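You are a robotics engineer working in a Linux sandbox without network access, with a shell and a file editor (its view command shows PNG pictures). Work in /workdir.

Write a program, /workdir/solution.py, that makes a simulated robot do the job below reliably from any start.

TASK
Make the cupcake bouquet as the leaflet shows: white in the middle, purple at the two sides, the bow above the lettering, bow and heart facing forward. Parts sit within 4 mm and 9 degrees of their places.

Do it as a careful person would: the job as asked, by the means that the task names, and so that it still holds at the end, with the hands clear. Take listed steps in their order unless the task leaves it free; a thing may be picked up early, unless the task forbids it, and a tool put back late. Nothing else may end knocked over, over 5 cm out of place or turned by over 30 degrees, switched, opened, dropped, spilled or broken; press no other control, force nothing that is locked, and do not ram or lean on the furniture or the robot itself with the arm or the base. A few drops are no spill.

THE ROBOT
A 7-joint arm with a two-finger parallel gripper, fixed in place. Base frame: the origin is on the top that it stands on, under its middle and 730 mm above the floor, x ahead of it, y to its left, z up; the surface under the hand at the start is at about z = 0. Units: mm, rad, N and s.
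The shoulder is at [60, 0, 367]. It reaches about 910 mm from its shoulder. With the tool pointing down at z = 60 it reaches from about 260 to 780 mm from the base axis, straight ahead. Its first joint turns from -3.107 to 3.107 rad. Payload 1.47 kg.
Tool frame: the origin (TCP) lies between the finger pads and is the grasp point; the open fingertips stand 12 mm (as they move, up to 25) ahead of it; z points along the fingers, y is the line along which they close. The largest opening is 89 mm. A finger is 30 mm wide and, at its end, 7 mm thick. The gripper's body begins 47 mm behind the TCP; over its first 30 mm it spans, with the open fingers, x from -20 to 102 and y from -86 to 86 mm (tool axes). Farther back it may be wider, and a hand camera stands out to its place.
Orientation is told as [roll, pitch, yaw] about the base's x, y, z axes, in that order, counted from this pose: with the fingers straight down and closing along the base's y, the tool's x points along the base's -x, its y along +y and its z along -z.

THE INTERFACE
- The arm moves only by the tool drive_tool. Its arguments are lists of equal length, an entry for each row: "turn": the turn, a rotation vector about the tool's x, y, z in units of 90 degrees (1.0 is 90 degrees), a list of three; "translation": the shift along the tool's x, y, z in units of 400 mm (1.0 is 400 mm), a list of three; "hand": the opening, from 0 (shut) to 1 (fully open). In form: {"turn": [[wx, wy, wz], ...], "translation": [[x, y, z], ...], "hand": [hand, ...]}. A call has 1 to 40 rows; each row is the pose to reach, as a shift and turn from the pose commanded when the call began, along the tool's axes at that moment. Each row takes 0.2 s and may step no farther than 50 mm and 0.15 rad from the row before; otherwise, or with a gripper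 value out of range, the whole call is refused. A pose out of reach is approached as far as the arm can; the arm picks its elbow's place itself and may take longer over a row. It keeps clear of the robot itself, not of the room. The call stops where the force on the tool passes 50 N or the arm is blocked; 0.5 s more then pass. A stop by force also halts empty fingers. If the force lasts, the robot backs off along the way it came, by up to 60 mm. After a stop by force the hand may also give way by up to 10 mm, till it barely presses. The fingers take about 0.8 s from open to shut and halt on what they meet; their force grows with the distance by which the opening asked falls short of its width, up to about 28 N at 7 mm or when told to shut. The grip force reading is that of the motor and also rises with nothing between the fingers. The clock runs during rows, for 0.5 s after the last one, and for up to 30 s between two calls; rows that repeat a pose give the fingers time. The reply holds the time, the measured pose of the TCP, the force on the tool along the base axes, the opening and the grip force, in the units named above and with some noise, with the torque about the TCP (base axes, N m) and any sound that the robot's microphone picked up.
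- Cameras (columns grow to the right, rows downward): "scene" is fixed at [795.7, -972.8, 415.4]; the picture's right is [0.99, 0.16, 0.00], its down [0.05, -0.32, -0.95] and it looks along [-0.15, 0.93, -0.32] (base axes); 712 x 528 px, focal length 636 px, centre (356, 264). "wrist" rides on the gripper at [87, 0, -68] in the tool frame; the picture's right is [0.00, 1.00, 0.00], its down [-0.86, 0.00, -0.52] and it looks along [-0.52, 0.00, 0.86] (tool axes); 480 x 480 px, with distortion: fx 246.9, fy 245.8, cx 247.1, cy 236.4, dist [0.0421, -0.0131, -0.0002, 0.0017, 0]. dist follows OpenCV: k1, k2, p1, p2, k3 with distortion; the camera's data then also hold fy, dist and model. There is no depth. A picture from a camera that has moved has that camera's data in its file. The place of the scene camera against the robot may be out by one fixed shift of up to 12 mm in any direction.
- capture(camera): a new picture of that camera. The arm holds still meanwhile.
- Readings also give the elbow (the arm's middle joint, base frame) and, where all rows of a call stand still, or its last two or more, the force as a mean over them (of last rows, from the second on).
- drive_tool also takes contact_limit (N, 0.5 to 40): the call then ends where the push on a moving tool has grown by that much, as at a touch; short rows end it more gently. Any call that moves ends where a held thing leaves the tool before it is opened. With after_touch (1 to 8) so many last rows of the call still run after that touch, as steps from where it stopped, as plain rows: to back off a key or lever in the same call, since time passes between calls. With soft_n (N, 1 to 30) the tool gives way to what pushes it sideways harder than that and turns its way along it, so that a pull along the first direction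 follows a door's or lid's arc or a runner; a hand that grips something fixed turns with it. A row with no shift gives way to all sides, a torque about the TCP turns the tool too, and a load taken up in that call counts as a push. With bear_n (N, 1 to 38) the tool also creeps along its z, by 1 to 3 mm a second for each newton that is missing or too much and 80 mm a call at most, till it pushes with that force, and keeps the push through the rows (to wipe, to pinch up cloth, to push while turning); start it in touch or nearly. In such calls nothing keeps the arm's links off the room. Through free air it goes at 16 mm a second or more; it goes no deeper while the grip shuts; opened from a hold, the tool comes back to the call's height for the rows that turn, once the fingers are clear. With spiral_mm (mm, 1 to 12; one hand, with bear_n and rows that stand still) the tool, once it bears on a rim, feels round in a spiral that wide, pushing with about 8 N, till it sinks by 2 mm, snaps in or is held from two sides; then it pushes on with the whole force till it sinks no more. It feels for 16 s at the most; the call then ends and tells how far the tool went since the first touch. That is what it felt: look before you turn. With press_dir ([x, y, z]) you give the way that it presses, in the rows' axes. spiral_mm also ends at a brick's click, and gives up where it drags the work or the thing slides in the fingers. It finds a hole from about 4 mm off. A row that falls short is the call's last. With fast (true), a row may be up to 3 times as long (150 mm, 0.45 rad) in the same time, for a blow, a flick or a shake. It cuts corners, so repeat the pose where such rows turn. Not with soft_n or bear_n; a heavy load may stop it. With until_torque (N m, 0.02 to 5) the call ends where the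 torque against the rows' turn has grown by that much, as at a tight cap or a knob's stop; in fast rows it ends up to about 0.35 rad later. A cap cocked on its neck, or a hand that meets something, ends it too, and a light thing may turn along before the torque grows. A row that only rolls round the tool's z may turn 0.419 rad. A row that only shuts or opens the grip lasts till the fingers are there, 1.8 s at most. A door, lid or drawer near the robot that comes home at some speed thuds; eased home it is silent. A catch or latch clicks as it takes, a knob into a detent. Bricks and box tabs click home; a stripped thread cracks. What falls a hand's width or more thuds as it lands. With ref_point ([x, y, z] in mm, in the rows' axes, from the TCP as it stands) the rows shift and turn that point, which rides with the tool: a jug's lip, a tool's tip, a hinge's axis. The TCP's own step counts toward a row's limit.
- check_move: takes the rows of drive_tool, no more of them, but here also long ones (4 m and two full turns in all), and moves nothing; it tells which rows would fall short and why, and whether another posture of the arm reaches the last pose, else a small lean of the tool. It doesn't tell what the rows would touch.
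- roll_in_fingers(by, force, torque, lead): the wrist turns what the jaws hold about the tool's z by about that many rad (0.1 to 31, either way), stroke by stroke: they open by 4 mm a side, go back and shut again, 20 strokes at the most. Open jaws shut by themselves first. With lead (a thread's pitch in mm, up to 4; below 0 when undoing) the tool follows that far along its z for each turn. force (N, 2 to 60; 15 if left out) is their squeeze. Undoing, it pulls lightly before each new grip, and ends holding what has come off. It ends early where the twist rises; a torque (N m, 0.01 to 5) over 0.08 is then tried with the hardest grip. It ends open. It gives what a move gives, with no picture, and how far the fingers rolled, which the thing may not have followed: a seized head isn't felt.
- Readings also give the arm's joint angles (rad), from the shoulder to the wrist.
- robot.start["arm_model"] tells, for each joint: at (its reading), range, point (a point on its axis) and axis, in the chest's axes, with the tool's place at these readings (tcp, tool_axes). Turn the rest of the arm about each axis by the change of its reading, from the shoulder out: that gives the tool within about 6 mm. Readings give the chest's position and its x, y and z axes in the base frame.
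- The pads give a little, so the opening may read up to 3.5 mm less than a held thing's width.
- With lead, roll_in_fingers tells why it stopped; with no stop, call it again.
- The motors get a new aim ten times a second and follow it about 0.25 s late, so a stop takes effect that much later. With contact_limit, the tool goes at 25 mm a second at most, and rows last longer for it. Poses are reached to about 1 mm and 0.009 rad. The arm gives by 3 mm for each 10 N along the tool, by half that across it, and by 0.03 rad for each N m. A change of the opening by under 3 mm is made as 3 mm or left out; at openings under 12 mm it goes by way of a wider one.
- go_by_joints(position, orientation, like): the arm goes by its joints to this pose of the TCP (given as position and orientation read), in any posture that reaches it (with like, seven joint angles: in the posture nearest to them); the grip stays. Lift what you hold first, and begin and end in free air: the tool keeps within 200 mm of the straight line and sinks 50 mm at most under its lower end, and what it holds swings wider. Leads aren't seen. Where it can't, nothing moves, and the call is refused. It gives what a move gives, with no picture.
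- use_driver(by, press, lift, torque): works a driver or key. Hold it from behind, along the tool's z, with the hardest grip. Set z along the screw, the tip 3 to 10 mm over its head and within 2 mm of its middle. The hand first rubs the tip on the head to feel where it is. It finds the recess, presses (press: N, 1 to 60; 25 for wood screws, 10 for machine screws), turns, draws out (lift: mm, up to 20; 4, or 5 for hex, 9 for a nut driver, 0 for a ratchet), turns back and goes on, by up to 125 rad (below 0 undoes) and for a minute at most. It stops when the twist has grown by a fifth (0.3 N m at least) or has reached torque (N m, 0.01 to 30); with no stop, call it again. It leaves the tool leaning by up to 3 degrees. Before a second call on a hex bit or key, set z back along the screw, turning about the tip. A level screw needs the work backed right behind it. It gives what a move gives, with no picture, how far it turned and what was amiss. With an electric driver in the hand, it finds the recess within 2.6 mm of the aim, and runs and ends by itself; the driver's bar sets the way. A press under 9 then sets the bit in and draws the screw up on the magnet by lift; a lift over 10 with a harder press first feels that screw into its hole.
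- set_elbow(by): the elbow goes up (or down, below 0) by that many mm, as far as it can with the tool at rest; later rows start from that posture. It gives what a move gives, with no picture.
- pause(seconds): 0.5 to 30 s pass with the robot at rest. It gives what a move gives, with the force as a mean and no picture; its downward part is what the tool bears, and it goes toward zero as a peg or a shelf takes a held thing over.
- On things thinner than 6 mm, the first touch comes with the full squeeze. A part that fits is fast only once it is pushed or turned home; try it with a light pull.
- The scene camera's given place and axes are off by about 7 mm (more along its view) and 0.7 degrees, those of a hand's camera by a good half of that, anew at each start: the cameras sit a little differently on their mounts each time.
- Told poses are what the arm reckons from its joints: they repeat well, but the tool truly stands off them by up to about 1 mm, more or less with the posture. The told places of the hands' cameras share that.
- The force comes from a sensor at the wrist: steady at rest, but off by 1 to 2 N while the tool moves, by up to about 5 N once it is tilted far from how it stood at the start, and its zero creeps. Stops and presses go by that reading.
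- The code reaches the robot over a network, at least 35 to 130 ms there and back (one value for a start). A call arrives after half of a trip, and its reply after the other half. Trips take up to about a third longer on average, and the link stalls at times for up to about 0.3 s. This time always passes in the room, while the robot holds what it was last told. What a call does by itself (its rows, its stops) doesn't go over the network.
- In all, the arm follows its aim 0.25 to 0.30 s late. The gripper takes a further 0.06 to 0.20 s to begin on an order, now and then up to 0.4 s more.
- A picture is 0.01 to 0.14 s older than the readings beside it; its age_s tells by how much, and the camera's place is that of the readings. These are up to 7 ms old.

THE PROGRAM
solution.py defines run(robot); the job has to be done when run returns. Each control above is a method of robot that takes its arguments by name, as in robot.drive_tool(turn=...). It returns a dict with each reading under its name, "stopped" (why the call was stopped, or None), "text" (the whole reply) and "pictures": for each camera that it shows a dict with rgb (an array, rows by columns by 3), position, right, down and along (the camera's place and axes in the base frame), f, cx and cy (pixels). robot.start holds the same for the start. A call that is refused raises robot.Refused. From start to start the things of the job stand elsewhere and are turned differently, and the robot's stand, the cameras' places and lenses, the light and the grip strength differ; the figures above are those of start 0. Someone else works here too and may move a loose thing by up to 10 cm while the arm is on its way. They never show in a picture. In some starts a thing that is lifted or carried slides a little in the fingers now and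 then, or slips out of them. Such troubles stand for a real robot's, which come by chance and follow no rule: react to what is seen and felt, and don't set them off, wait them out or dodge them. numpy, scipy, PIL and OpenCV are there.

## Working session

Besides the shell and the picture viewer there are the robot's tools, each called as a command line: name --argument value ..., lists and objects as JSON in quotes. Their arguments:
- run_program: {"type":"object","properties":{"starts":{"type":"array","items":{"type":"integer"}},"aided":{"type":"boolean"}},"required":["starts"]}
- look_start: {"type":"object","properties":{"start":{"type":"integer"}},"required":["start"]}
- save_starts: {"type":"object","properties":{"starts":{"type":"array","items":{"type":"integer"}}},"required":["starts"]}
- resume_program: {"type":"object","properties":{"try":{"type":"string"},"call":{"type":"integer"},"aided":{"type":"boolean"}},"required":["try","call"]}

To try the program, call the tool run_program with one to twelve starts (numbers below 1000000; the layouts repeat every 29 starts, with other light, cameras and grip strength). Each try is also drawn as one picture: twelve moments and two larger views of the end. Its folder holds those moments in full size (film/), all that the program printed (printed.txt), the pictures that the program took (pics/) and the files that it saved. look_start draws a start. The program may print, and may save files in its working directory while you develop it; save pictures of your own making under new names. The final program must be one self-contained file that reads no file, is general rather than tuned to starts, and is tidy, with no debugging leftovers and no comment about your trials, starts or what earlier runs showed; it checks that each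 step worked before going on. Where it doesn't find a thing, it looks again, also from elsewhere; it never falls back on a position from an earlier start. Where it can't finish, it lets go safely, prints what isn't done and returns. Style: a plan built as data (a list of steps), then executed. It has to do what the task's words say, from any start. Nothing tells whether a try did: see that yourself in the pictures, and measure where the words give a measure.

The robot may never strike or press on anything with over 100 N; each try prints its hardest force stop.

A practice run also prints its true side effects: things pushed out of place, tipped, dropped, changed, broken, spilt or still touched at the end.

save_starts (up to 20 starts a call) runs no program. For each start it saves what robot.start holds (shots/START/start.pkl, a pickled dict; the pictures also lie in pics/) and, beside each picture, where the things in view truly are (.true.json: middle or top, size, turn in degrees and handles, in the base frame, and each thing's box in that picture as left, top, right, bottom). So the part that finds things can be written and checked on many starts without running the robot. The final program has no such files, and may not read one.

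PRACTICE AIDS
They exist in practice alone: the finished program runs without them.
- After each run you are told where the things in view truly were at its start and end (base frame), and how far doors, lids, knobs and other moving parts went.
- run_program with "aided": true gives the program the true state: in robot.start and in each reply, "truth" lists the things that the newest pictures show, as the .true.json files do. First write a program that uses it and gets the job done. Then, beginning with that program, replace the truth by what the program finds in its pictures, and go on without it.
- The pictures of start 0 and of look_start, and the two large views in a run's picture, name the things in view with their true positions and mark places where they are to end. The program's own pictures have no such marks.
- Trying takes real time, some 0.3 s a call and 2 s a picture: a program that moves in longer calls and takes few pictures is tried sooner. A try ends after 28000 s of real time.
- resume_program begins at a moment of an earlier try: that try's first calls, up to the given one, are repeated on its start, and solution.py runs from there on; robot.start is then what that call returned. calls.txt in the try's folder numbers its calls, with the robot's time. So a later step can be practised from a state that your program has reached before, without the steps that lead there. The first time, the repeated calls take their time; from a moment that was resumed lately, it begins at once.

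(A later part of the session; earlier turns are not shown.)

```bash
cd /workdir && wc -l src/*.py dev/*.py && cat src/10_geometry.py src/20_kinematics.py
```

```text
    90 src/10_geometry.py
   102 src/20_kinematics.py
   134 src/30_shapes.py
   291 src/40_vision.py
   165 src/50_search.py
   100 src/55_plan.py
   112 src/60_arm.py
   103 src/70_grips.py
   337 src/80_job.py
    41 dev/base0.py
     8 dev/c1.py
    10 dev/c2.py
     8 dev/c3.py
    38 dev/cam0.py
    20 dev/e1.py
    21 dev/e2.py
    38 dev/e3.py
    30 dev/e4.py
    67 dev/e5.py
     7 dev/ed.py
    48 dev/env.py
    23 dev/f1.py
    14 dev/k.py
    53 dev/kin0.py
    15 dev/load.py
    28 dev/m1.py
    30 dev/m2.py
    23 dev/m3.py
    13 dev/p1.py
    36 dev/p2.py
    27 dev/r1.py
    14 dev/rec.py
    47 dev/s1.py
    15 dev/sheet.py
    25 dev/t1.py
    13 dev/t2.py
     7 dev/w1.py
    15 dev/w2.py
    12 dev/world0.py
    60 dev/wrap.py
  2240 total
"""Builds the cupcake bouquet: seven stem cups, seven cupcakes, then the heart and the bow.

Everything is found with the wrist camera, by fitting shape models to the edges in its pictures.
Grips and paths are chosen with a model of the arm and of what stands on the table.
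Lengths are in mm, angles in rad, forces in N.
"""
import copy
import functools
import itertools
import math
from collections import Counter, namedtuple

import cv2
import numpy as np
from scipy.optimize import minimize
from scipy.spatial.transform import Rotation


# ---------------------------------------------------------------- poses (4 x 4 matrices)

X, Y, Z = np.eye(3)
DEG = math.pi / 180


def unit(v):
    v = np.asarray(v, float)
    return v / (np.linalg.norm(v, axis=-1, keepdims=True) + 1e-12)


def wrap(angle):
    return (angle + math.pi) % (2 * math.pi) - math.pi


def around(count):
    return np.arange(count) * 2 * math.pi / count


def about(axis, angle):
    """Rotation matrices about coordinate axis 0, 1 or 2."""
    angle = np.asarray(angle, float)
    i, j = (axis + 1) % 3, (axis + 2) % 3
    m = np.zeros(angle.shape + (3, 3))
    m[..., axis, axis] = 1
    m[..., i, i] = m[..., j, j] = np.cos(angle)
    m[..., j, i] = np.sin(angle)
    m[..., i, j] = -m[..., j, i]
    return m


def pose(place=(0, 0, 0), axes=np.eye(3)):
    place = np.asarray(place, float)
    t = np.zeros(np.broadcast_shapes(place.shape[:-1], axes.shape[:-2]) + (4, 4))
    t[..., :3, :3], t[..., :3, 3], t[..., 3, 3] = axes, place, 1
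    return t


def turn(axis, angle):
    return pose(axes=about(axis, angle))


def twist(vector):
    """The pose given by a shift and a rotation vector."""
    return pose(vector[:3], Rotation.from_rotvec(vector[3:6]).as_matrix())


def untwist(t):
    return np.r_[t[:3, 3], Rotation.from_matrix(t[:3, :3]).as_rotvec()]


def axes_along(z, x_hint):
    z = unit(z)
    x = unit(x_hint - z * (x_hint @ z))
    return np.c_[x, np.cross(z, x), z]


def apply(t, points):
    return np.asarray(points, float) @ t[:3, :3].T + t[:3, 3]


def angle_between(a, b):
    return math.acos(np.clip(unit(a) @ unit(b), -1, 1))


def apart(a, b):
    """Distance and angle between two poses."""
    step = untwist(inv(a) @ b)
    return norm(step[:3]), norm(step[3:])


inv, norm = np.linalg.inv, np.linalg.norm


# ---------------------------------------------------------------- the arm's shape

SHOULDER = np.array([60.0, 0, 367])
UPPER_ARM = np.array([52.5, 0, 293])
FOREARM = np.array([-77.5, 0, 342.5])
WRIST_TO_TCP = np.array([-76.0, 0, 246.8])
FLANGE_AXES = np.diag([-1.0, -1, 1])
DOWN_AXES = np.diag([-1.0, 1, -1])
JOINT_MIN = np.array([-3.054, -2.024, -3.054, 0.4, -3.054, -1.658, -3.054])  # 0.4: elbow straight
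JOINT_MAX = np.array([3.054, 2.059, 3.054, 3.159, 3.054, 3.106, 3.054])
FULL_OPENING = 89.0


def forward(q):
    """Tool pose, elbow and wrist for joint angles (..., 7)."""
    q = np.moveaxis(np.asarray(q, float), -1, 0)
    upper = about(2, q[0]) @ about(1, q[1]) @ about(2, q[2])
    fore = upper @ about(1, q[3])
    hand = fore @ about(2, q[4]) @ about(1, q[5])
    elbow = SHOULDER + upper @ UPPER_ARM
    wrist = elbow + fore @ FOREARM
    return pose(wrist + hand @ WRIST_TO_TCP, hand @ about(2, q[6]) @ FLANGE_AXES), elbow, wrist


def joint_solutions(tools, samples):
    """Postures for tool poses (n, 4, 4), sampled over the last joint, and the pose each is for."""
    index = np.repeat(np.arange(len(tools)), samples)
    q7 = np.tile(np.linspace(-2.95, 2.95, samples), len(tools))
    hand = tools[index, :3, :3] @ FLANGE_AXES @ about(2, -q7)
    reach = np.einsum('nji,nj->ni', hand, tools[index, :3, 3] - SHOULDER) - WRIST_TO_TCP
    a, b = norm(UPPER_ARM), norm(FOREARM)
    with np.errstate(invalid='ignore', divide='ignore'):
        bend = np.arccos(((reach ** 2).sum(1) - a * a - b * b) / (2 * a * b))
        q4 = angle_between(UPPER_ARM, FOREARM) + bend
        span = about(1, -q4) @ UPPER_ARM + FOREARM
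        roll = np.arcsin(-reach[:, 1] / span[:, 0])
    ok = np.isfinite(roll)
    index, q7, hand, reach, q4, span, roll = (v[ok] for v in (index, q7, hand, reach, q4, span, roll))
    found = []
    for q5 in (roll, wrap(math.pi - roll)):
        q6 = wrap(np.arctan2(span[:, 0] * np.cos(q5), span[:, 2]) - np.arctan2(reach[:, 0], reach[:, 2]))
        m = hand @ about(1, -q6) @ about(2, -q5) @ about(1, -q4)
        for s in (1, -1):
            found.append(np.c_[np.arctan2(s * m[:, 1, 2], s * m[:, 0, 2]),
                               s * np.arccos(np.clip(m[:, 2, 2], -1, 1)),
                               np.arctan2(s * m[:, 2, 1], -s * m[:, 2, 0]), q4, q5, q6, q7])
    q, index = np.vstack(found), np.tile(index, 4)
    ok = (joint_room(q) > 0.08).all(1)
    return q[ok], index[ok]


def joint_room(q):
    return np.minimum(q - JOINT_MIN, JOINT_MAX - q)


def awkwardness(q):
    """Low with the elbow up and every joint far from its ends."""
    cramped = (np.maximum(0, 1 - joint_room(q) / 0.45) ** 2).sum(-1)
    return 1.5 * q[..., 2] ** 2 + 0.15 * q[..., 4] ** 2 + 0.03 * q[..., 6] ** 2 + 4 * cramped


def postures(tools, near=None, samples=90):
    """The best posture for each tool pose, if asked close to a given one; NaN where there is none."""
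    tools = np.asarray(tools)
    q, index = joint_solutions(tools, samples)
    cost = awkwardness(q)
    if near is not None:
        cost = 0.1 * cost + ((q - np.broadcast_to(near, (len(tools), 7))[index]) ** 2).sum(1)
    order = np.lexsort((cost, index))
    solved, first = np.unique(index[order], return_index=True)
    best = np.full((len(tools), 7), np.nan)
    best[solved] = q[order[first]]
    return best


def fingertip(opening):
    """How far ahead of the TCP the fingertips stand: they swing on links 55 mm long."""
    return math.sqrt(55 ** 2 - (opening / 2 - 9) ** 2) - 30


def hand_balls(opening):
    """Balls (x, y, z, radius) that fill the fingers, the gripper and its camera, in tool axes."""
    half, tip = opening / 2, fingertip(opening)
    finger = [(x, half + 3.5, tip - back, 3.8) for x in (-11.5, -4, 4, 11.5) for back in (3.5, 10)]
    finger += [(x, half + 6.5, tip - back, 7.5) for x in (-8, 8) for back in (19, 31)]
    finger += [(x, half + 11, tip - 46, 11) for x in (-5, 5)]
    finger += [(0, half + 21, tip - 64, 12), (0, half + 32, tip - 85, 11)]
    side = finger + [(0, 31, -68, 24), (0, 40, -58, 14), (0, 22, -100, 31), (0, 15, -135, 37)]
    middle = [(0, 0, -68, 24), (-38, 0, -100, 22), (-38, 0, -120, 22), (93, 0, -78, 23),
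              (68, 0, -104, 10), (50, 0, -122, 10), (0, 0, -175, 41), (0, 0, -215, 43), (0, 0, -255, 45)]
    return np.array(side + [(x, -y, z, r) for x, y, z, r in side] + middle, float)


def robot_balls(q, hand):
    """Centres (n, k, 3) and radii (k) of the balls that fill the hand and the arm in postures q."""
    tool, elbow, wrist = forward(q)
    centres = hand[:, :3] @ tool[:, :3, :3].transpose(0, 2, 1) + tool[:, None, :3, 3]
    share = np.linspace(0, 1, 7)[:, None]
    forearm = elbow[:, None] * (1 - share) + wrist[:, None] * share
    return np.concatenate([centres, forearm], 1), np.r_[hand[:, 3], 62, 62, 58, 55, 52, 52, 55]
```

```bash
cd /workdir && cat src/30_shapes.py
```

```text
# ---------------------------------------------------------------- shapes, made of convex parts

DIRECTIONS = np.array([Z, -Z] + [about(2, a) @ about(1, b) @ Z for a in around(24) for b in around(24)[1:12]])
FAR = 45.0  # clearances above this are not told apart


class Part:
    """A convex piece of a thing. The outlines of traced parts are sought in the pictures.

    A part of the colour 'hollow' is the dark mouth of an opening and is seen from one side only.
    """

    def __init__(self, points, colour=None, traced=True, facing=None, layer=0):
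        self.points, self.colour, self.facing, self.layer = points, colour, facing, layer
        self.traced = traced and colour is not None
        self.centre = (points.min(0) + points.max(0)) / 2
        self.radius = norm(points - self.centre, axis=1).max()
        self.support = (points @ DIRECTIONS.T).max(0)


def lathe(*profile, sides=32):
    return np.array([(r * math.cos(a), r * math.sin(a), z) for r, z in profile for a in around(sides)])


def block(xs, ys, zs):
    return np.array(list(itertools.product(xs, ys, zs)), float)


def slab(outline, thickness, side=1):
    return np.array([(side * x, y, z) for x, z in outline for y in (-thickness / 2, thickness / 2)])


class Kind:
    """A sort of thing. Its frame has the origin at its foot and z along its axis."""

    def __init__(self, name, parts, middle):
        self.name, self.parts, self.middle = name, parts, np.array([0, 0, middle], float)
        self.radius = max(norm(p.points - self.middle, axis=1).max() for p in parts)


class Thing:
    def __init__(self, kind, at):
        self.kind, self.pose = kind, at

    @property
    def middle(self):
        return apply(self.pose, self.kind.middle)

    @property
    def axis(self):
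        return self.pose[:3, 2]


def socket(azimuth, radius, height, tilt):
    """The frame of a socket's mouth on the pot, whose lettering faces -y."""
    return turn(2, (azimuth + 90) * DEG) @ pose((0, -radius, height), about(0, tilt * DEG))


ROUND_SOCKETS = {'right': socket(0, 66.2, 99.9, 24), 'back right': socket(60, 66.2, 99.9, 24),
                 'back left': socket(120, 66.2, 99.9, 24), 'left': socket(180, 66.2, 99.9, 24),
                 'front left': socket(240, 66.2, 99.9, 24), 'front right': socket(300, 66.2, 99.9, 24),
                 'middle': socket(0, 0, 117.5, 0)}
SQUARE_SOCKETS = {'back': socket(90, 66.8, 96.9, 0), 'front': socket(270, 81.4, 92.3, 35)}
SOCKETS = {**ROUND_SOCKETS, **SQUARE_SOCKETS}


def pot_parts():
    parts = [Part(lathe((66, 0), (81, 62), (81, 69))),
             Part(lathe((74.7, 69.0), (56, 80), (38, 87), (19, 91.5), sides=64), 'olive', layer=-20)]
    for name, mouth in SOCKETS.items():
        if name in ROUND_SOCKETS:
            tube, hole = lathe((8.5, -24), (8.5, 0)), lathe((4.6, -2.7))
        else:
            tube, hole = block((-6.5, 6.5), (-6.5, 6.5), (-25, 0)), block((-3.25, 3.25), (-3.25, 3.25), [-2.2])
        parts += [Part(apply(mouth, tube), 'green', traced=False),
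                  Part(apply(mouth, hole), 'hollow', facing=mouth[:3, 2])]
    return parts


def cupcake(colour):
    return Kind(colour + ' cupcake', [Part(lathe((17.5, 0), (24.4, 27), (23.4, 30)), 'golden'),
                                      Part(lathe((23.2, 32.4), (23.6, 34.2), (21.6, 40), (12, 46)), colour)], 28)


def stick(length):
    return Part(block((-3, 3), (-3, 3), (0, length)), 'white')


HEART_LOBE = [(0, 90.5), (20.5, 112), (24.3, 119), (24.8, 124), (23, 130), (18, 134.6), (12, 136), (6, 134), (0, 127)]
BOW_WING = [(4, 72), (22, 65.5), (26.5, 69), (27.5, 87), (22, 93), (4, 84)]
BOW_TAIL = [(4, 72), (7, 57), (15, 60), (10, 70)]
SHEET = pose((0, -96, 0), about(0, 59 * DEG))
POSTS = [(x, y) for x in (-70, 0, 70, 140) for y in (-37, 37)] + [(-145, 37)]

POT = Kind('pot', pot_parts(), 80)
CUP = Kind('stem cup', [Part(lathe((4, 0), (4, 20)), 'green'), Part(lathe((24.8, 20.2), (25.1, 36.2)), 'green'),
                        Part(lathe((22.6, 36.2)), 'hollow', facing=Z)], 28.5)
CUPCAKES = WHITE, PINK, PURPLE = cupcake('white'), cupcake('pink'), cupcake('purple')
HEART = Kind('heart', [stick(92)] + [Part(slab(HEART_LOBE, 12, side), 'red') for side in (1, -1)], 120)
BOW = Kind('bow', [stick(72), Part(block((-5.5, 5.5), (-7, 7), (72, 86)), 'pink')]
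           + [Part(slab(outline, thickness, side), 'pink')
              for outline, thickness in ((BOW_WING, 10), (BOW_TAIL, 3)) for side in (1, -1)], 79)
PICKS = HEART, BOW
BULK = {CUP: [(6, 7), (28, 27)], HEART: [(5, 6), (30, 8), (55, 8), (80, 10), (115, 29)],  # balls: height, radius
        BOW: [(5, 6), (30, 8), (77, 31)], **{kind: [(14, 23), (28, 26)] for kind in CUPCAKES}}
RACK = Kind('rack', [Part(block((-170, 170), (-70, 70), (0, 8)), 'wood', layer=-200)]
            + [Part(lathe((10, 8), (10, 30), sides=12) + (x, y, 0), 'wood', traced=False) for x, y in POSTS], 8)
LEAFLET = Kind('leaflet', [Part(np.r_[apply(SHEET, block((-218, 218), (-4, 310), (0, 6))),
                                      block((-218, 218), [102], [0])], layer=-40)], 130)
FINGERS = Kind('fingers', [part for s in (1, -1) for part in (
    Part(block((-14.8, 14.8), (s * 44.4, s * 52), (-12, 12.1)), 'black'),
    Part(block((-20, 20), (s * 41, s * 65), (-28, -8)), layer=100))], 0)
STAND = Thing(Kind('stand', [Part(points) for points in (
    block((-130, 141), (-126, 216), (85, 119)), lathe((112, 0), (112, 85)),
    lathe((64, 119), (52, 300)) + (60, 0, 0), lathe((80, 300), (80, 430)) + (60, 0, 0),
    lathe((32, 119), (32, 1500)) + (-100, 170, 0))], 200), np.eye(4))


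def clearance(centres, radii, things):
    """The least gap between balls (..., k) and the table or any of the things."""
    radii = np.broadcast_to(radii, centres.shape[:-1]).ravel()
    flat = centres.reshape(-1, 3)
    gap = np.minimum(flat[:, 2] - radii, FAR)
    for thing in things:
        near = np.flatnonzero(norm(flat - thing.middle, axis=1) - radii - thing.kind.radius < gap)
        local = apply(inv(thing.pose), flat[near])
        for part in thing.kind.parts:
            close = norm(local - part.centre, axis=1) - radii[near] - part.radius < gap[near]
            if part.facing is None and close.any():
                i = near[close]
                gap[i] = np.minimum(gap[i], (local[close] @ DIRECTIONS.T - part.support).max(1) - radii[i])
    return gap.reshape(centres.shape[:-1]).min(-1)
```

```bash
cd /workdir && cat src/60_arm.py src/70_grips.py
```

```text
# ---------------------------------------------------------------- moving the arm

class Trouble(Exception):
    """Something went wrong in a way that another attempt may mend."""


class Lost(Trouble):
    """A thing is not where it was thought to be."""

    def __init__(self, kind, place):
        super().__init__(f'the {kind.name} is not where it was')
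        self.kind, self.place = kind, place


def neutral(azimuth):
    """A high pose near the column, from which the whole table can be reached."""
    outward = about(2, azimuth) @ X
    return pose(SHOULDER * X + 420 * outward + 440 * Z, axes_along(-Z, outward))


def bearing(place):
    return math.atan2(place[1], place[0] - SHOULDER[0])


def swing_is_clear(a, b, hand, things):
    """Whether the arm can go evenly from one posture to another, with more room the farther from both."""
    share = np.linspace(0, 1, 6 + int(np.abs(b - a).max() / 0.04))[:, None]
    path = a + (b - a) * share
    track = forward(path)[0][:, :3, 3]
    line = track[0] + (track[-1] - track[0]) * share
    if norm(track[:, None] - line, axis=2).min(1).max() > 170 or track[:, 2].min() < line[:, 2].min() - 40:
        return False
    gaps = clearance(*robot_balls(path, hand), things)
    ends = [gaps[i] - 2 + 0.1 * np.maximum(norm(track - track[i], axis=1) - 60, 0) for i in (0, -1)]
    return bool((gaps >= np.minimum(np.minimum(*ends), 25)).all())


def routes(start, goal, hand, things):
    """Clear ways from one posture to another as lists of postures, the shortest first."""
    nodes, sides = [start, goal], []
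    for end, posture in enumerate((start, goal)):
        tool = forward(posture)[0]
        away = about(2, bearing(tool[:3, 3])) @ X * np.clip((500 - norm(tool[:2, 3])) / 400, -0.6, 0.6)
        raised = postures([pose(way * rise) @ tool for rise in (60, 130, 230) for way in (Z, Z + away)], near=posture)
        stops = [q for q in np.r_[raised, postures([neutral(bearing(tool[:3, 3]))])] if np.isfinite(q[0])]
        sides.append([end] + list(range(len(nodes), len(nodes) + len(stops))))
        nodes += stops
    nodes.append((nodes[sides[0][-1]] + nodes[sides[1][-1]]) / 2)
    detours = [], [sides[0][-1]], [sides[1][-1]], [len(nodes) - 1], [sides[0][-1], len(nodes) - 1, sides[1][-1]]
    ways = {tuple(dict.fromkeys([0, a, *via, b, 1])) for a in sides[0] for via in detours for b in sides[1]}
    clear = functools.cache(lambda i, j: swing_is_clear(nodes[i], nodes[j], hand, things))
    length = functools.cache(lambda i, j: 0.5 + norm(nodes[i] - nodes[j]))
    for way in sorted(ways, key=lambda way: sum(length(i, j) for i, j in itertools.pairwise(way))):
        if all(clear(i, j) for i, j in itertools.pairwise(way)):
            yield [nodes[i] for i in way[1:]]


class Arm:
    def __init__(self, robot):
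        self.robot = robot
        self.asked = FULL_OPENING
        self.note(robot.start)

    def note(self, reply):
        self.tool = pose(reply['position'], Rotation.from_euler('xyz', reply['orientation']).as_matrix() @ DOWN_AXES)
        self.joints = np.array(reply['joint angles'])
        self.opening = reply['opening']
        self.stopped = reply.get('stopped')

    def drive(self, rows, openings, **options):
        self.asked = openings[-1]
        self.note(self.robot.drive_tool(turn=(rows[:, 3:] / (math.pi / 2)).tolist(), translation=(rows[:, :3] / 400).tolist(),
                                        hand=[float(opening) / FULL_OPENING for opening in openings], **options))

    def grip(self, *openings):
        self.drive(np.zeros((len(openings), 6)), openings)

    def slide(self, goal, pace=20.0, **options):
        """Goes straight towards a pose, `pace` mm a row, and tells how far from it the tool ended."""
        step = untwist(inv(self.tool) @ goal)
        count = int(np.clip(math.ceil(max(norm(step[:3]) / pace, norm(step[3:]) / 0.08)), 1, 40))
        self.drive(step * np.arange(1, count + 1)[:, None] / count, [self.asked] * count, **options)
        distance, angle = apart(self.tool, goal)
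        return max(distance, 60 * angle)

    def swing(self, posture):
        """Goes by the joints, and tells whether the arm arrived."""
        goal = forward(posture)[0]
        orientation = Rotation.from_matrix(goal[:3, :3] @ DOWN_AXES).as_euler('xyz')
        self.note(self.robot.go_by_joints(position=goal[:3, 3].tolist(), orientation=orientation.tolist(), like=posture.tolist()))
        return apart(self.tool, goal)[0] < 5

    def travel(self, goal, hand, things):
        """Takes a clear way to a posture, and tells whether the arm arrived or was stopped on the way."""
        refused = []
        while len(refused) < 4:
            route = next((route for route in routes(self.joints, goal, hand, things)
                          if not any(np.allclose(np.r_[self.joints, route[0]], leg, atol=0.02) for leg in refused)), None)
            if route is None:
                break
            for posture in route:
                try:
                    if not self.swing(posture):
                        return False
                except self.robot.Refused:
                    refused.append(np.r_[self.joints, posture])
                    break
            else:
                return True
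        raise Trouble('the arm has no clear way')


# ---------------------------------------------------------------- choosing grips

# A hold: the part's width between the pads, the turn of that line from the part's y, its height on the part,
# how far the fingertips may reach past it, and the openings to ask for, one after the other.
Hold = namedtuple('Hold', 'width turn height depths squeeze')
HOLDS = {CUP: [Hold(50, 0, 28.2, (6,), (52, 42))],
         HEART: [Hold(12, 0, 117, (13, 6), (15, 0)), Hold(50, math.pi / 2, 122, (10, 4), (53, 42))],
         BOW: [Hold(14, 0, 79, (12, 6), (17, 0)), Hold(55, math.pi / 2, 78, (10, 4), (58, 47))],
         **{kind: [Hold(48, 0, 29, (12, 8), (52, 48.5, 45.2, 42))] for kind in CUPCAKES}}
LEANS = np.arange(-90, 91, 15) * DEG
HOVER, LIFT = 70.0, 50.0
RELEASE = 9.0  # how much wider than a part the fingers open to let it go

Grip = namedtuple('Grip', 'cost hold tool opening posture')  # `tool` is told in the part's frame


def symmetries(kind):
    return turn(2, around(2 if kind in PICKS else 24))


def way_out(thing):
    """A part that stands in a socket is drawn out along its axis, any other straight up."""
    return thing.axis if angle_between(thing.axis, Z) < 40 * DEG and lowest(thing) > 60 else Z


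def stroke_costs(tools, strokes, hand, things):
    """The cost of working at each tool pose, going there and away straight along the strokes.

    It is infinite where that cannot be done. Also gives the postures at the first stroke's far end.
    """
    costs, hovers = np.full(len(tools), np.inf), np.zeros((len(tools), 7))
    gap = clearance(hand[:, :3] @ tools[:, :3, :3].transpose(0, 2, 1) + tools[:, None, :3, 3], hand[:, 3], things)
    left = np.flatnonzero(gap > 1.5)
    q = postures(tools[left])
    left, q = left[np.isfinite(q[:, 0])], q[np.isfinite(q[:, 0])]
    costs[left] = awkwardness(q)
    for stroke in strokes[::-1]:
        hovers[left] = postures((pose(stroke) @ tools)[left], near=q)
        smooth = np.abs(hovers[left] - q).max(1) < 0.8
        costs[left[~smooth]] = np.inf
        left, q = left[smooth], q[smooth]
        costs[left] += 0.5 * awkwardness(hovers[left])
        for share in (0, 0.15, 0.35, 0.65, 1):
            gap[left] = np.minimum(gap[left], clearance(*robot_balls(q + (hovers[left] - q) * share, hand), things))
    return np.where(gap > 1.2, costs + 15 / np.maximum(gap, 1), np.inf), hovers


def placings(kind, grips, width, targets, things):
    """For each grip, each target pose and each turn that leaves the part looking the same:
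    the part's pose, the cost of putting it there and the posture from which to do so."""
    ends = (targets[:, None] @ symmetries(kind)).reshape(-1, 4, 4)
    outward = np.repeat([way_out(Thing(kind, target)) for target in targets], len(symmetries(kind)), 0)
    hand = np.r_[hand_balls(width + RELEASE), hand_balls(width - 5)]
    costs, hovers = stroke_costs((ends @ grips[:, None]).reshape(-1, 4, 4),
                                 [np.tile(outward * HOVER, (len(grips), 1))], hand, things)
    return ends, costs.reshape(len(grips), -1), hovers.reshape(len(grips), -1, 7)


def useful_grips(kind, targets, things):
    """For each hold, the grips with which a part can be put at one of the targets, and at what cost."""
    for rank, hold in enumerate(HOLDS[kind]):
        depths, leans = (v.ravel() for v in np.meshgrid(hold.depths, LEANS))
        grips = (pose(hold.height * Z, about(2, hold.turn) @ DOWN_AXES) @ turn(1, leans)
                 @ pose((depths - fingertip(hold.width - 2))[:, None] * Z))
        costs = placings(kind, grips, hold.width, targets, things)[1].min(1)
        costs += (leans / 0.6) ** 2 + 0.4 * (hold.depths[0] - depths) + 3 * rank
        if np.isfinite(costs).any():
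            yield hold, grips[np.isfinite(costs)], costs[np.isfinite(costs)]


def taking_costs(thing, grips, opening, eye, others):
    """The cost of taking a part with each grip, and the posture from which to go in."""
    tools, hand = thing.pose @ grips, hand_balls(opening)
    back = -HOVER * tools[:, :3, 2]
    costs, hovers = stroke_costs(tools, [back, way_out(thing) * LIFT], hand, others)
    costs[clearance(hand[:, :3] @ tools[:, :3, :3].transpose(0, 2, 1) + tools[:, None, :3, 3], hand[:, 3], [thing]) < 1] = np.inf
    sights = tools[:, :3, :3] @ eye + tools[:, :3, 3] + back - thing.middle
    hidden = clearance(thing.middle + sights[:, None] * np.linspace(0.25, 1, 8)[:, None], 8, others) < 0
    return costs + 6 * hidden, hovers


def best_grip(thing, useful, eye, others, failed):
    """The best of the useful grips on a part, unlike the tool poses that have failed; or None."""
    best = None
    for hold, grips, later in useful:
        grips = (symmetries(thing.kind) @ grips[:, None]).reshape(-1, 4, 4)
        extra = np.repeat(later, len(symmetries(thing.kind)))
        for tool in failed:
            extra = extra + 8 * alike(thing.pose @ grips, tool)
        for spare, tight in ((16, 0), (8, 3)):
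            if best is None or best.cost > extra.min() + tight + 1:
                costs, hovers = taking_costs(thing, grips, hold.width + spare, eye, others)
                costs += extra + tight
                i = costs.argmin()
                if costs[i] < (best.cost if best else np.inf):
                    best = Grip(costs[i], hold, grips[i], hold.width + spare, hovers[i])
    return best


def alike(tools, tool):
    return (norm(tools[:, :3, 3] - tool[:3, 3], axis=1) < 25) & (norm(tools[:, :3, :3] - tool[:3, :3], axis=(1, 2)) < 0.5)
```

```bash
cd /workdir && cat src/55_plan.py src/80_job.py
```

```text
# ---------------------------------------------------------------- the plan, in the leaflet's order

Step = namedtuple('Step', 'stage kind socket')

PLAN = [Step(1, CUP, name) for name in ROUND_SOCKETS] + [
    Step(2, PURPLE, 'left'),
    Step(2, PURPLE, 'right'),
    Step(2, PINK, 'back left'),
    Step(2, PINK, 'back right'),
    Step(2, PINK, 'front left'),
    Step(2, PINK, 'front right'),
    Step(2, WHITE, 'middle'),
    Step(3, HEART, 'back'),
    Step(3, BOW, 'front')]

FOOT_HEIGHT = {CUP: -20, HEART: -22, BOW: -22, WHITE: 3, PINK: 3, PURPLE: 3}  # over the socket's mouth


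def seat(step):
    """Where a step's part belongs, in the pot's frame."""
    return SOCKETS[step.socket] @ pose(FOOT_HEIGHT[step.kind] * Z)


# ---------------------------------------------------------------- what stands on the table

class Table:
    def __init__(self):
        self.pot = self.rack = self.leaflet = None
        self.loose = []
        self.done = []

    def seated(self, step):
        return Thing(step.kind, self.pot.pose @ seat(step))

    def around_pot(self):
        return [thing for thing in [STAND, self.rack, self.leaflet] + self.loose if thing]

    def things(self, but=None):
        """Everything known, but for one thing or one step's part."""
        seated = [self.seated(step) for step in self.done if step != but and self.pot]
        return [thing for thing in self.around_pot() + [self.pot] + seated if thing and thing is not but]

    def bouquet(self):
        """The pot and all that has been put on it, as one shape."""
        parts = [Part(apply(seat(step), part.points), part.colour, facing=seat(step)[:3, 2] if part.colour == 'hollow' else None)
                 for step in self.done for part in step.kind.parts]
        return Kind('bouquet', POT.parts + parts, POT.middle[2])

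    def missing(self, held=None):
        wanted = Counter(step.kind for step in PLAN if step not in self.done)
        wanted.update(kind for kind, thing in ((POT, self.pot), (RACK, self.rack), (LEAFLET, self.leaflet)) if not thing)
        return wanted - Counter([thing.kind for thing in self.loose] + [held])

    @staticmethod
    def gone(thing, views, others):
        """Whether the views plainly show that a thing is no longer where it was."""
        colour, area = coverage(thing, [view for view in views if view.shows(thing.middle)], others)
        return area > 300 and colour < 0.45

    def update(self, views, held=None):
        """Takes in what a set of views from above shows, and seeks what is missing."""
        self.update_pot(views)
        for thing in [thing for thing in self.loose + [self.rack] if thing]:
            seeing = [view for view in views if view.shows(thing.middle)]
            others = self.things(but=thing)
            if len(seeing) > 1 and evidence(thing, seeing, others) < 0.25 or self.gone(thing, views, others):
                self.forget(thing)
        for kind in (CUP, LEAFLET, PURPLE, PINK, HEART, BOW, RACK, WHITE):
            if kind is LEAFLET:
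                self.leaflet = find_leaflet(views, self.things(but=self.leaflet)) or self.leaflet
            elif kind is RACK:
                self.rack = self.rack or find_fixture(RACK, views, self.things())
            else:
                self.loose += find_parts(kind, self.missing(held)[kind], views, self.things())
        picks = [thing.middle for thing in self.loose if thing.kind in PICKS]
        if self.rack and picks and apply(inv(self.rack.pose), picks)[:, 0].min() > 50:
            self.rack.pose = self.rack.pose @ turn(2, math.pi)  # the picks stand at the rack's -x end

    def update_pot(self, views):
        shape, others = self.bouquet(), self.around_pot()
        if self.pot:
            seeing = [view for view in views if view.shows(self.pot.middle)]
            if not seeing or evidence(Thing(shape, self.pot.pose), seeing, others) > LIKELY:
                return
        found = find_fixture(POT, views, others, shape)
        if found:
            self.pot = Thing(POT, found.pose)

    def refine(self, things, views):
        for thing in filter(None, things):
            seeing = sorted((view for view in views if view.shows(thing.middle)), key=lambda view: norm(view.eye - thing.middle))
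            thing.pose = fit(thing, seeing[:5], self.things(but=thing), FLAT if thing is self.rack else LOOSE / 3, 4).pose

    def forget(self, thing):
        if thing is self.rack:
            self.rack = None
        else:
            self.loose.remove(thing)


# ---------------------------------------------------------------- doing the job

ATTEMPTS = 5


def camera_at(eye, sight, up):
    return pose(eye, axes_along(sight, np.cross(sight, up)))


def sweep(start, shift):
    """Camera poses that cover the table: along an inner ring and back along an outer one."""
    rings = [(480, 470, -26, np.linspace(-100, 80, 5)), (490, 550, 11, np.linspace(75, -105, 7))]
    cameras = []
    for radius, height, lean, azimuths in rings:
        for azimuth in azimuths[::-1] if start > 0 else azimuths:
            outward = about(2, (azimuth + shift) * DEG) @ X
            sight = outward * math.sin(lean * DEG) - Z * math.cos(lean * DEG)
            cameras.append(camera_at(SHOULDER * X + radius * outward + height * Z, sight, outward))
    return cameras


def straightened(thing, views, others):
    """A part that stands nearly upright is taken to stand quite so."""
    if angle_between(thing.axis, Z) > 6 * DEG or lowest(thing) > 60:
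        return thing
    upright = Thing(thing.kind, pose(thing.middle, axes_along(Z, thing.pose[:3, 0])) @ pose(-thing.kind.middle))
    return fit(upright, views, others, (3, 3, 2, 0.004, 0.004, 0.05), 3)


class Job:
    def __init__(self, robot):
        self.robot, self.arm, self.table = robot, Arm(robot), Table()
        self.mount = inv(self.arm.tool) @ camera_pose(robot.start['pictures']['wrist'])
        self.lens = None
        self.held = self.hold = None  # the pose of the held thing is told in the tool's frame
        self.failed = []  # tool poses at which something went wrong

    # looking

    def picture(self):
        return self.robot.capture(camera='wrist')['pictures']['wrist']

    def look(self):
        view = View(self.picture(), self.lens, self.arm.opening)
        return view.without(self.carried(view)) if self.held else view

    def carried(self, view):
        return [Thing(self.held.kind, view.tool @ self.held.pose)]

    def sweep_pictures(self, shift=0):
        start = bearing(self.arm.tool[:3, 3])
        self.go(postures([neutral(start)])[0])
        pictures = []
        for posture in postures(np.array(sweep(start, shift)) @ inv(self.mount), samples=181):
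            self.go(posture)
            pictures.append(self.picture())
        return pictures

    def views_of(self, point, distance, slant, count):
        """Views of a point from several sides, each from the handiest pose that is clear."""
        views = []
        for side in around(count) + bearing(point) + math.pi:
            sights = [about(2, side + turned) @ about(1, math.pi - slant * share * DEG) @ Z
                      for turned in (0, -0.5, 0.5) for share in (1, 0.4, -0.4)]
            tools = np.array([camera_at(point - sight * (distance + back), sight, about(2, side + math.pi + roll) @ X)
                              for back in (0, 50, 120) for sight in sights for roll in around(12)]) @ inv(self.mount)
            q = postures(tools)
            tools, q = tools[np.isfinite(q[:, 0])], q[np.isfinite(q[:, 0])]
            eyes = (tools @ self.mount)[:, :3, 3]
            cost = awkwardness(q) + norm(eyes - point + sights[0] * distance, axis=1) / 40 + tools[:, :2, 0] @ sights[0][:2]
            cost[clearance(*robot_balls(q, self.hand()), self.table.things()) < 30] = np.inf
            if np.isfinite(cost).any():
                self.go(q[cost.argmin()])
                views.append(self.look())
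        return views

    def begin(self):
        """Finds everything on the table and calibrates the camera, on the fingers and then on the pot."""
        table = self.table
        self.arm.slide(pose(Z * max(400 - self.arm.tool[2, 3], 0)) @ self.arm.tool, pace=40)
        pictures = [self.robot.start['pictures']['wrist']] + self.sweep_pictures()
        self.lens = lens_from_fingers(pictures, self.mount)
        views = [View(picture, self.lens, FULL_OPENING) for picture in pictures]
        table.update(views)
        self.find_missing(POT)
        views += self.inspect_pot()
        agreeing = [view for view in views if view.shows(table.pot.middle) and evidence(table.pot, [view], table.around_pot()) > LIKELY]
        table.pot = fit(table.pot, agreeing, table.around_pot(), FLAT, 6, calibrate=True)
        table.refine(table.loose + [table.rack], views)

    def find_missing(self, kind, near=None):
        """Looks again, first around a place and then over the whole table, until none of a kind is missing."""
        held = self.held.kind if self.held else None
        if near is not None:
            self.table.update(self.views_of(np.r_[near[:2], 40], 380, 20, 3), held)
        for shift in (15, -12):
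            if self.table.missing(held)[kind]:
                views = [View(picture, self.lens, self.arm.opening) for picture in self.sweep_pictures(shift)]
                self.table.update([view.without(self.carried(view)) if held else view for view in views], held)

    def inspect_pot(self):
        """Places the pot from close views, and gives those views."""
        table = self.table
        for _ in range(3):
            if not table.pot:
                break
            views = self.views_of(table.pot.middle + 25 * Z, 200 if table.done else 170, 24, 3)
            table.update_pot(views[-1:])
            views = [view for view in views if not table.gone(Thing(table.bouquet(), table.pot.pose), [view], table.around_pot())]
            pot = fit(table.pot, views, table.things(but=table.pot), FLAT, 5)
            if len(views) > 1 and all(evidence(pot, [view], table.things(but=table.pot)) > LIKELY for view in views):
                table.pot = pot
                return views
            if not views:
                self.find_missing(POT, table.pot.middle)
        raise Trouble('the pot was not found')

    # moving

    def hand(self):
        """Balls that fill the hand and what it holds."""
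        balls = hand_balls(self.arm.opening)
        if self.held:
            return np.r_[balls, [np.r_[apply(self.held.pose, z * Z), radius] for z, radius in BULK[self.held.kind]]]
        return balls

    def go(self, posture):
        for _ in range(3):
            if self.arm.travel(posture, self.hand(), self.table.things()):
                return
            if not self.held:
                break
            self.measure_held()
        raise Trouble('the arm was stopped on its way')

    def withdraw(self, direction, distance):
        """Goes straight away, carrying on after stops that a sliding part causes."""
        goal = pose(direction * distance) @ self.arm.tool
        for _ in range(3):
            if self.arm.slide(goal, pace=12) < 5 or not self.arm.stopped:
                return

    # taking a part

    def choose(self, kind, targets):
        """The loose part of a kind that is easiest to bring to one of the targets, and the grips that would do."""
        useful = list(useful_grips(kind, targets, self.table.things()))
        grips = [(self.grip_for(thing, useful), thing) for thing in self.table.loose if thing.kind is kind]
        if not any(grip for grip, _ in grips):
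            raise Trouble(f'no {kind.name} can be gripped')
        return min((pair for pair in grips if pair[0]), key=lambda pair: pair[0].cost)[1], useful

    def grip_for(self, thing, useful):
        return best_grip(thing, useful, self.mount[:3, 3], self.table.things(but=thing), self.failed)

    def sight(self, thing, views):
        """Brings the pose of a loose part up to date from close views."""
        others = self.table.things(but=thing)
        seen, score = best_fit([thing], views, others, LOOSE / 2, 6)
        if score < SURE:
            seen, score = max((seen, score), settle(thing.kind, thing.middle, views, others), key=lambda pair: pair[1])
        if score < LIKELY or self.table.gone(seen, views[-1:], others):
            self.table.forget(thing)
            raise Lost(thing.kind, thing.middle)
        thing.pose = straightened(seen, views, others).pose
        return score

    def approach(self, thing, useful):
        """Brings the open hand over a part, looks at it and its neighbours, and gives the grip and the views."""
        table, views = self.table, []
        if angle_between(thing.axis, Z) > 12 * DEG:
            views = self.views_of(thing.middle, 190, 30, 3)
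            self.sight(thing, views)
        for _ in range(3):
            grip = self.grip_for(thing, useful)
            if not grip:
                break
            print('   grip', f'cost {grip.cost:.1f} w {grip.hold.width} open {grip.opening} lean {math.asin(-grip.tool[2, 0]) / DEG:.0f}', grip.posture, file=_LOG)
            self.arm.grip(grip.opening)
            self.go(grip.posture)
            views.append(self.look())
            self.sight(thing, views)
            nearby = [other for other in table.loose + [table.rack]
                      if other and other is not thing and norm(other.middle - thing.middle) < 130 + other.kind.radius]
            for other in nearby:
                if table.gone(other, views[-1:], table.things(but=other)):
                    table.forget(other)
                    raise Lost(other.kind, other.middle)
            if np.isfinite(taking_costs(thing, grip.tool[None], grip.opening, self.mount[:3, 3], table.things(but=thing))[0][0]):
                distance, angle = apart(self.arm.tool, thing.pose @ grip.tool @ pose(-HOVER * Z))
                if distance < 20 and angle < 12 * DEG:
                    return grip, views
        raise Trouble(f'the {thing.kind.name} cannot be gripped')

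    def take(self, thing, useful):
        arm = self.arm
        grip, views = self.approach(thing, useful)
        arm.slide(thing.pose @ grip.tool @ pose(-45 * Z))
        try:
            if arm.slide(thing.pose @ grip.tool, pace=5, contact_limit=5) > 2.5:
                self.failed.append(thing.pose @ grip.tool)
                raise Trouble(f'the hand did not get to the {thing.kind.name}')
            self.sight(thing, views + [self.look()])
            distance, angle = apart(arm.tool, thing.pose @ grip.tool)
            if distance > 7 or angle > 10 * DEG:
                raise Trouble(f'the {thing.kind.name} has shifted')
            if distance > 0.6 or angle > DEG:
                arm.slide(thing.pose @ grip.tool, pace=3, contact_limit=5)
            arm.grip(*grip.hold.squeeze)
            if abs(arm.opening - grip.hold.width + 1) > 4 and thing.kind not in CUPCAKES:
                self.failed.append(arm.tool)
                raise Trouble(f'the fingers missed the {thing.kind.name}')
        except Trouble:
            arm.grip(grip.opening)
            self.withdraw(-arm.tool[:3, 2], HOVER)
            raise
        self.table.forget(thing)
        self.held, self.hold = Thing(thing.kind, inv(grip.tool)), grip.hold
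        self.withdraw(way_out(thing), LIFT)
        self.measure_held()

    def measure_held(self):
        """Sees how the part sits in the fingers, and gives the view, in which it is then masked out."""
        view = View(self.picture(), self.lens, self.arm.opening)
        (start,) = self.carried(view)
        spread = np.array([2, 0.4, 2, 0.01, 0.05, 0.01])
        seen, score = best_fit([start], [view], [], spread, 4, view.tool)
        if score < SURE:
            pivot = view.tool @ pose(self.held.middle)
            starts = [Thing(start.kind, pivot @ pose((x, 0, z), about(1, pitch)) @ inv(pivot) @ start.pose)
                      for x, z in ((0, 0), (0, 7), (-7, 3), (7, 3)) for pitch in (-0.3, -0.12, 0, 0.12, 0.3)]
            slid, better = best_fit(starts, [view], [], 3 * spread, 6, view.tool)
            if better > score + 0.08:
                seen, score = slid, better
        shut = start.kind not in CUPCAKES and self.arm.opening < self.hold.width - 6
        if shut or score < 0.25:
            self.held = None
            raise Lost(start.kind, start.middle)
        print('   held', f'{score:.2f}', self.arm.opening, untwist(inv(pose(self.held.middle)) @ inv(view.tool) @ seen.pose @ inv(self.held.pose) @ pose(self.held.middle)) / (1, 1, 1, DEG, DEG, DEG), file=_LOG)
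        self.held.pose = inv(view.tool) @ seen.pose
        return view.without([seen])

    # putting a part in its place

    def locate_seat(self, step, views):
        """Where a step's part has to go as these views see it, which cancels what the arm is off by just here."""
        table = self.table
        others = table.things(but=table.pot)
        pot = fit(table.pot, views, others, (1.5, 1.5, 0.5, 0.002, 0.002, 0.012), 5)
        target = pot.pose @ seat(step)
        print('   pot', round(evidence(Thing(table.bouquet(), pot.pose), views[-1:], table.around_pot()), 2), untwist(inv(table.pot.pose) @ pot.pose) / (1, 1, 1, DEG, DEG, DEG), file=_LOG)
        if evidence(Thing(table.bouquet(), pot.pose), views[-1:], table.around_pot()) < LIKELY or apart(pot.pose, table.pot.pose)[0] > 3:
            raise Lost(POT, table.pot.middle)
        if step.kind in CUPCAKES:
            under = Step(1, CUP, step.socket)
            cup = fit(Thing(CUP, pot.pose @ seat(under)), views, table.things(but=under), (1, 1, 0.3, 0.01, 0.01, 0.01), 3)
            target = cup.pose @ inv(seat(under)) @ seat(step)
        return target

    def hover_over(self, targets):
        """Carries the held part over the handiest of the targets, and gives the pose that it is to take."""
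        grip = inv(self.held.pose)
        ends, (costs,), (hovers,) = placings(self.held.kind, grip[None], self.hold.width, targets, self.table.things())
        costs += 0.15 * norm(hovers - self.arm.joints, axis=1) + sum(8 * alike(ends @ grip, tool) for tool in self.failed)
        if not np.isfinite(costs).any():
            raise Trouble(f'the {self.held.kind.name} cannot be put there with this grip')
        best = np.nanargmin(costs)
        self.go(hovers[best])
        return ends[best]

    def insert(self, step):
        arm = self.arm
        planned = self.table.seated(step).pose
        spin = inv(planned) @ self.hover_over(planned[None])
        depth = 13 if step.kind in CUPCAKES else -FOOT_HEIGHT[step.kind]
        views = [self.measure_held()]
        target = self.locate_seat(step, views) @ spin
        try:
            for nudge in [np.zeros(3), *lathe((1.8, 0), sides=4)]:
                arm.slide(target @ pose((depth + 10) * Z) @ inv(self.held.pose), pace=15)
                target = self.locate_seat(step, views + [self.measure_held()]) @ spin
                home = target @ pose(nudge) @ inv(self.held.pose)
                arm.slide(pose(target[:3, 2] * (depth + 4)) @ home, pace=10)
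                if arm.slide(home, pace=2.5, contact_limit=4) < 3:
                    self.release()
                    self.table.done.append(step)
                    return
                if not arm.stopped:
                    break
            self.failed.append(home)
            raise Trouble(f'the {step.kind.name} did not go in')
        finally:
            self.withdraw(target[:3, 2], HOVER - (arm.tool[:3, 3] - (target @ inv(self.held.pose))[:3, 3]) @ target[:3, 2] if self.held else HOVER)

    def release(self):
        self.arm.grip(self.hold.width + RELEASE)
        self.held = None

    def misplacement(self, step, views):
        """A step's part as the views show it if it is not in its place, else None."""
        wanted, others = self.table.seated(step), self.table.things(but=step)
        seen, score = best_fit([wanted], views, others, LOOSE / 3, 5)
        off, tilt = norm(seen.middle - wanted.middle), angle_between(seen.axis, wanted.axis)
        print('   seat', step.kind.name, step.socket, f'score {score:.2f} off {off:.1f} tilt {tilt / DEG:.1f}', file=_LOG)

    def attempt(self, step):
        if not self.held:
            if not any(thing.kind is step.kind for thing in self.table.loose):
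                self.find_missing(step.kind)
            self.take(*self.choose(step.kind, self.table.seated(step).pose[None]))
        self.insert(step)
        self.misplacement(step, [self.look()])

    def execute(self, plan):
        for _, steps in itertools.groupby(plan, key=lambda step: step.stage):
            for step in steps:
                for _ in range(3):
                    try:
                        self.attempt(step)
                        break
                    except Lost as lost:
                        self.inspect_pot() if lost.kind is POT else self.find_missing(lost.kind, lost.place)
                    except Trouble:
                        pass
                else:
                    return
        views = self.inspect_pot()
        for step in plan:
            self.misplacement(step, views)


def run(robot):
    job = Job(robot)
    job.begin()
    job.execute(PLAN)
```

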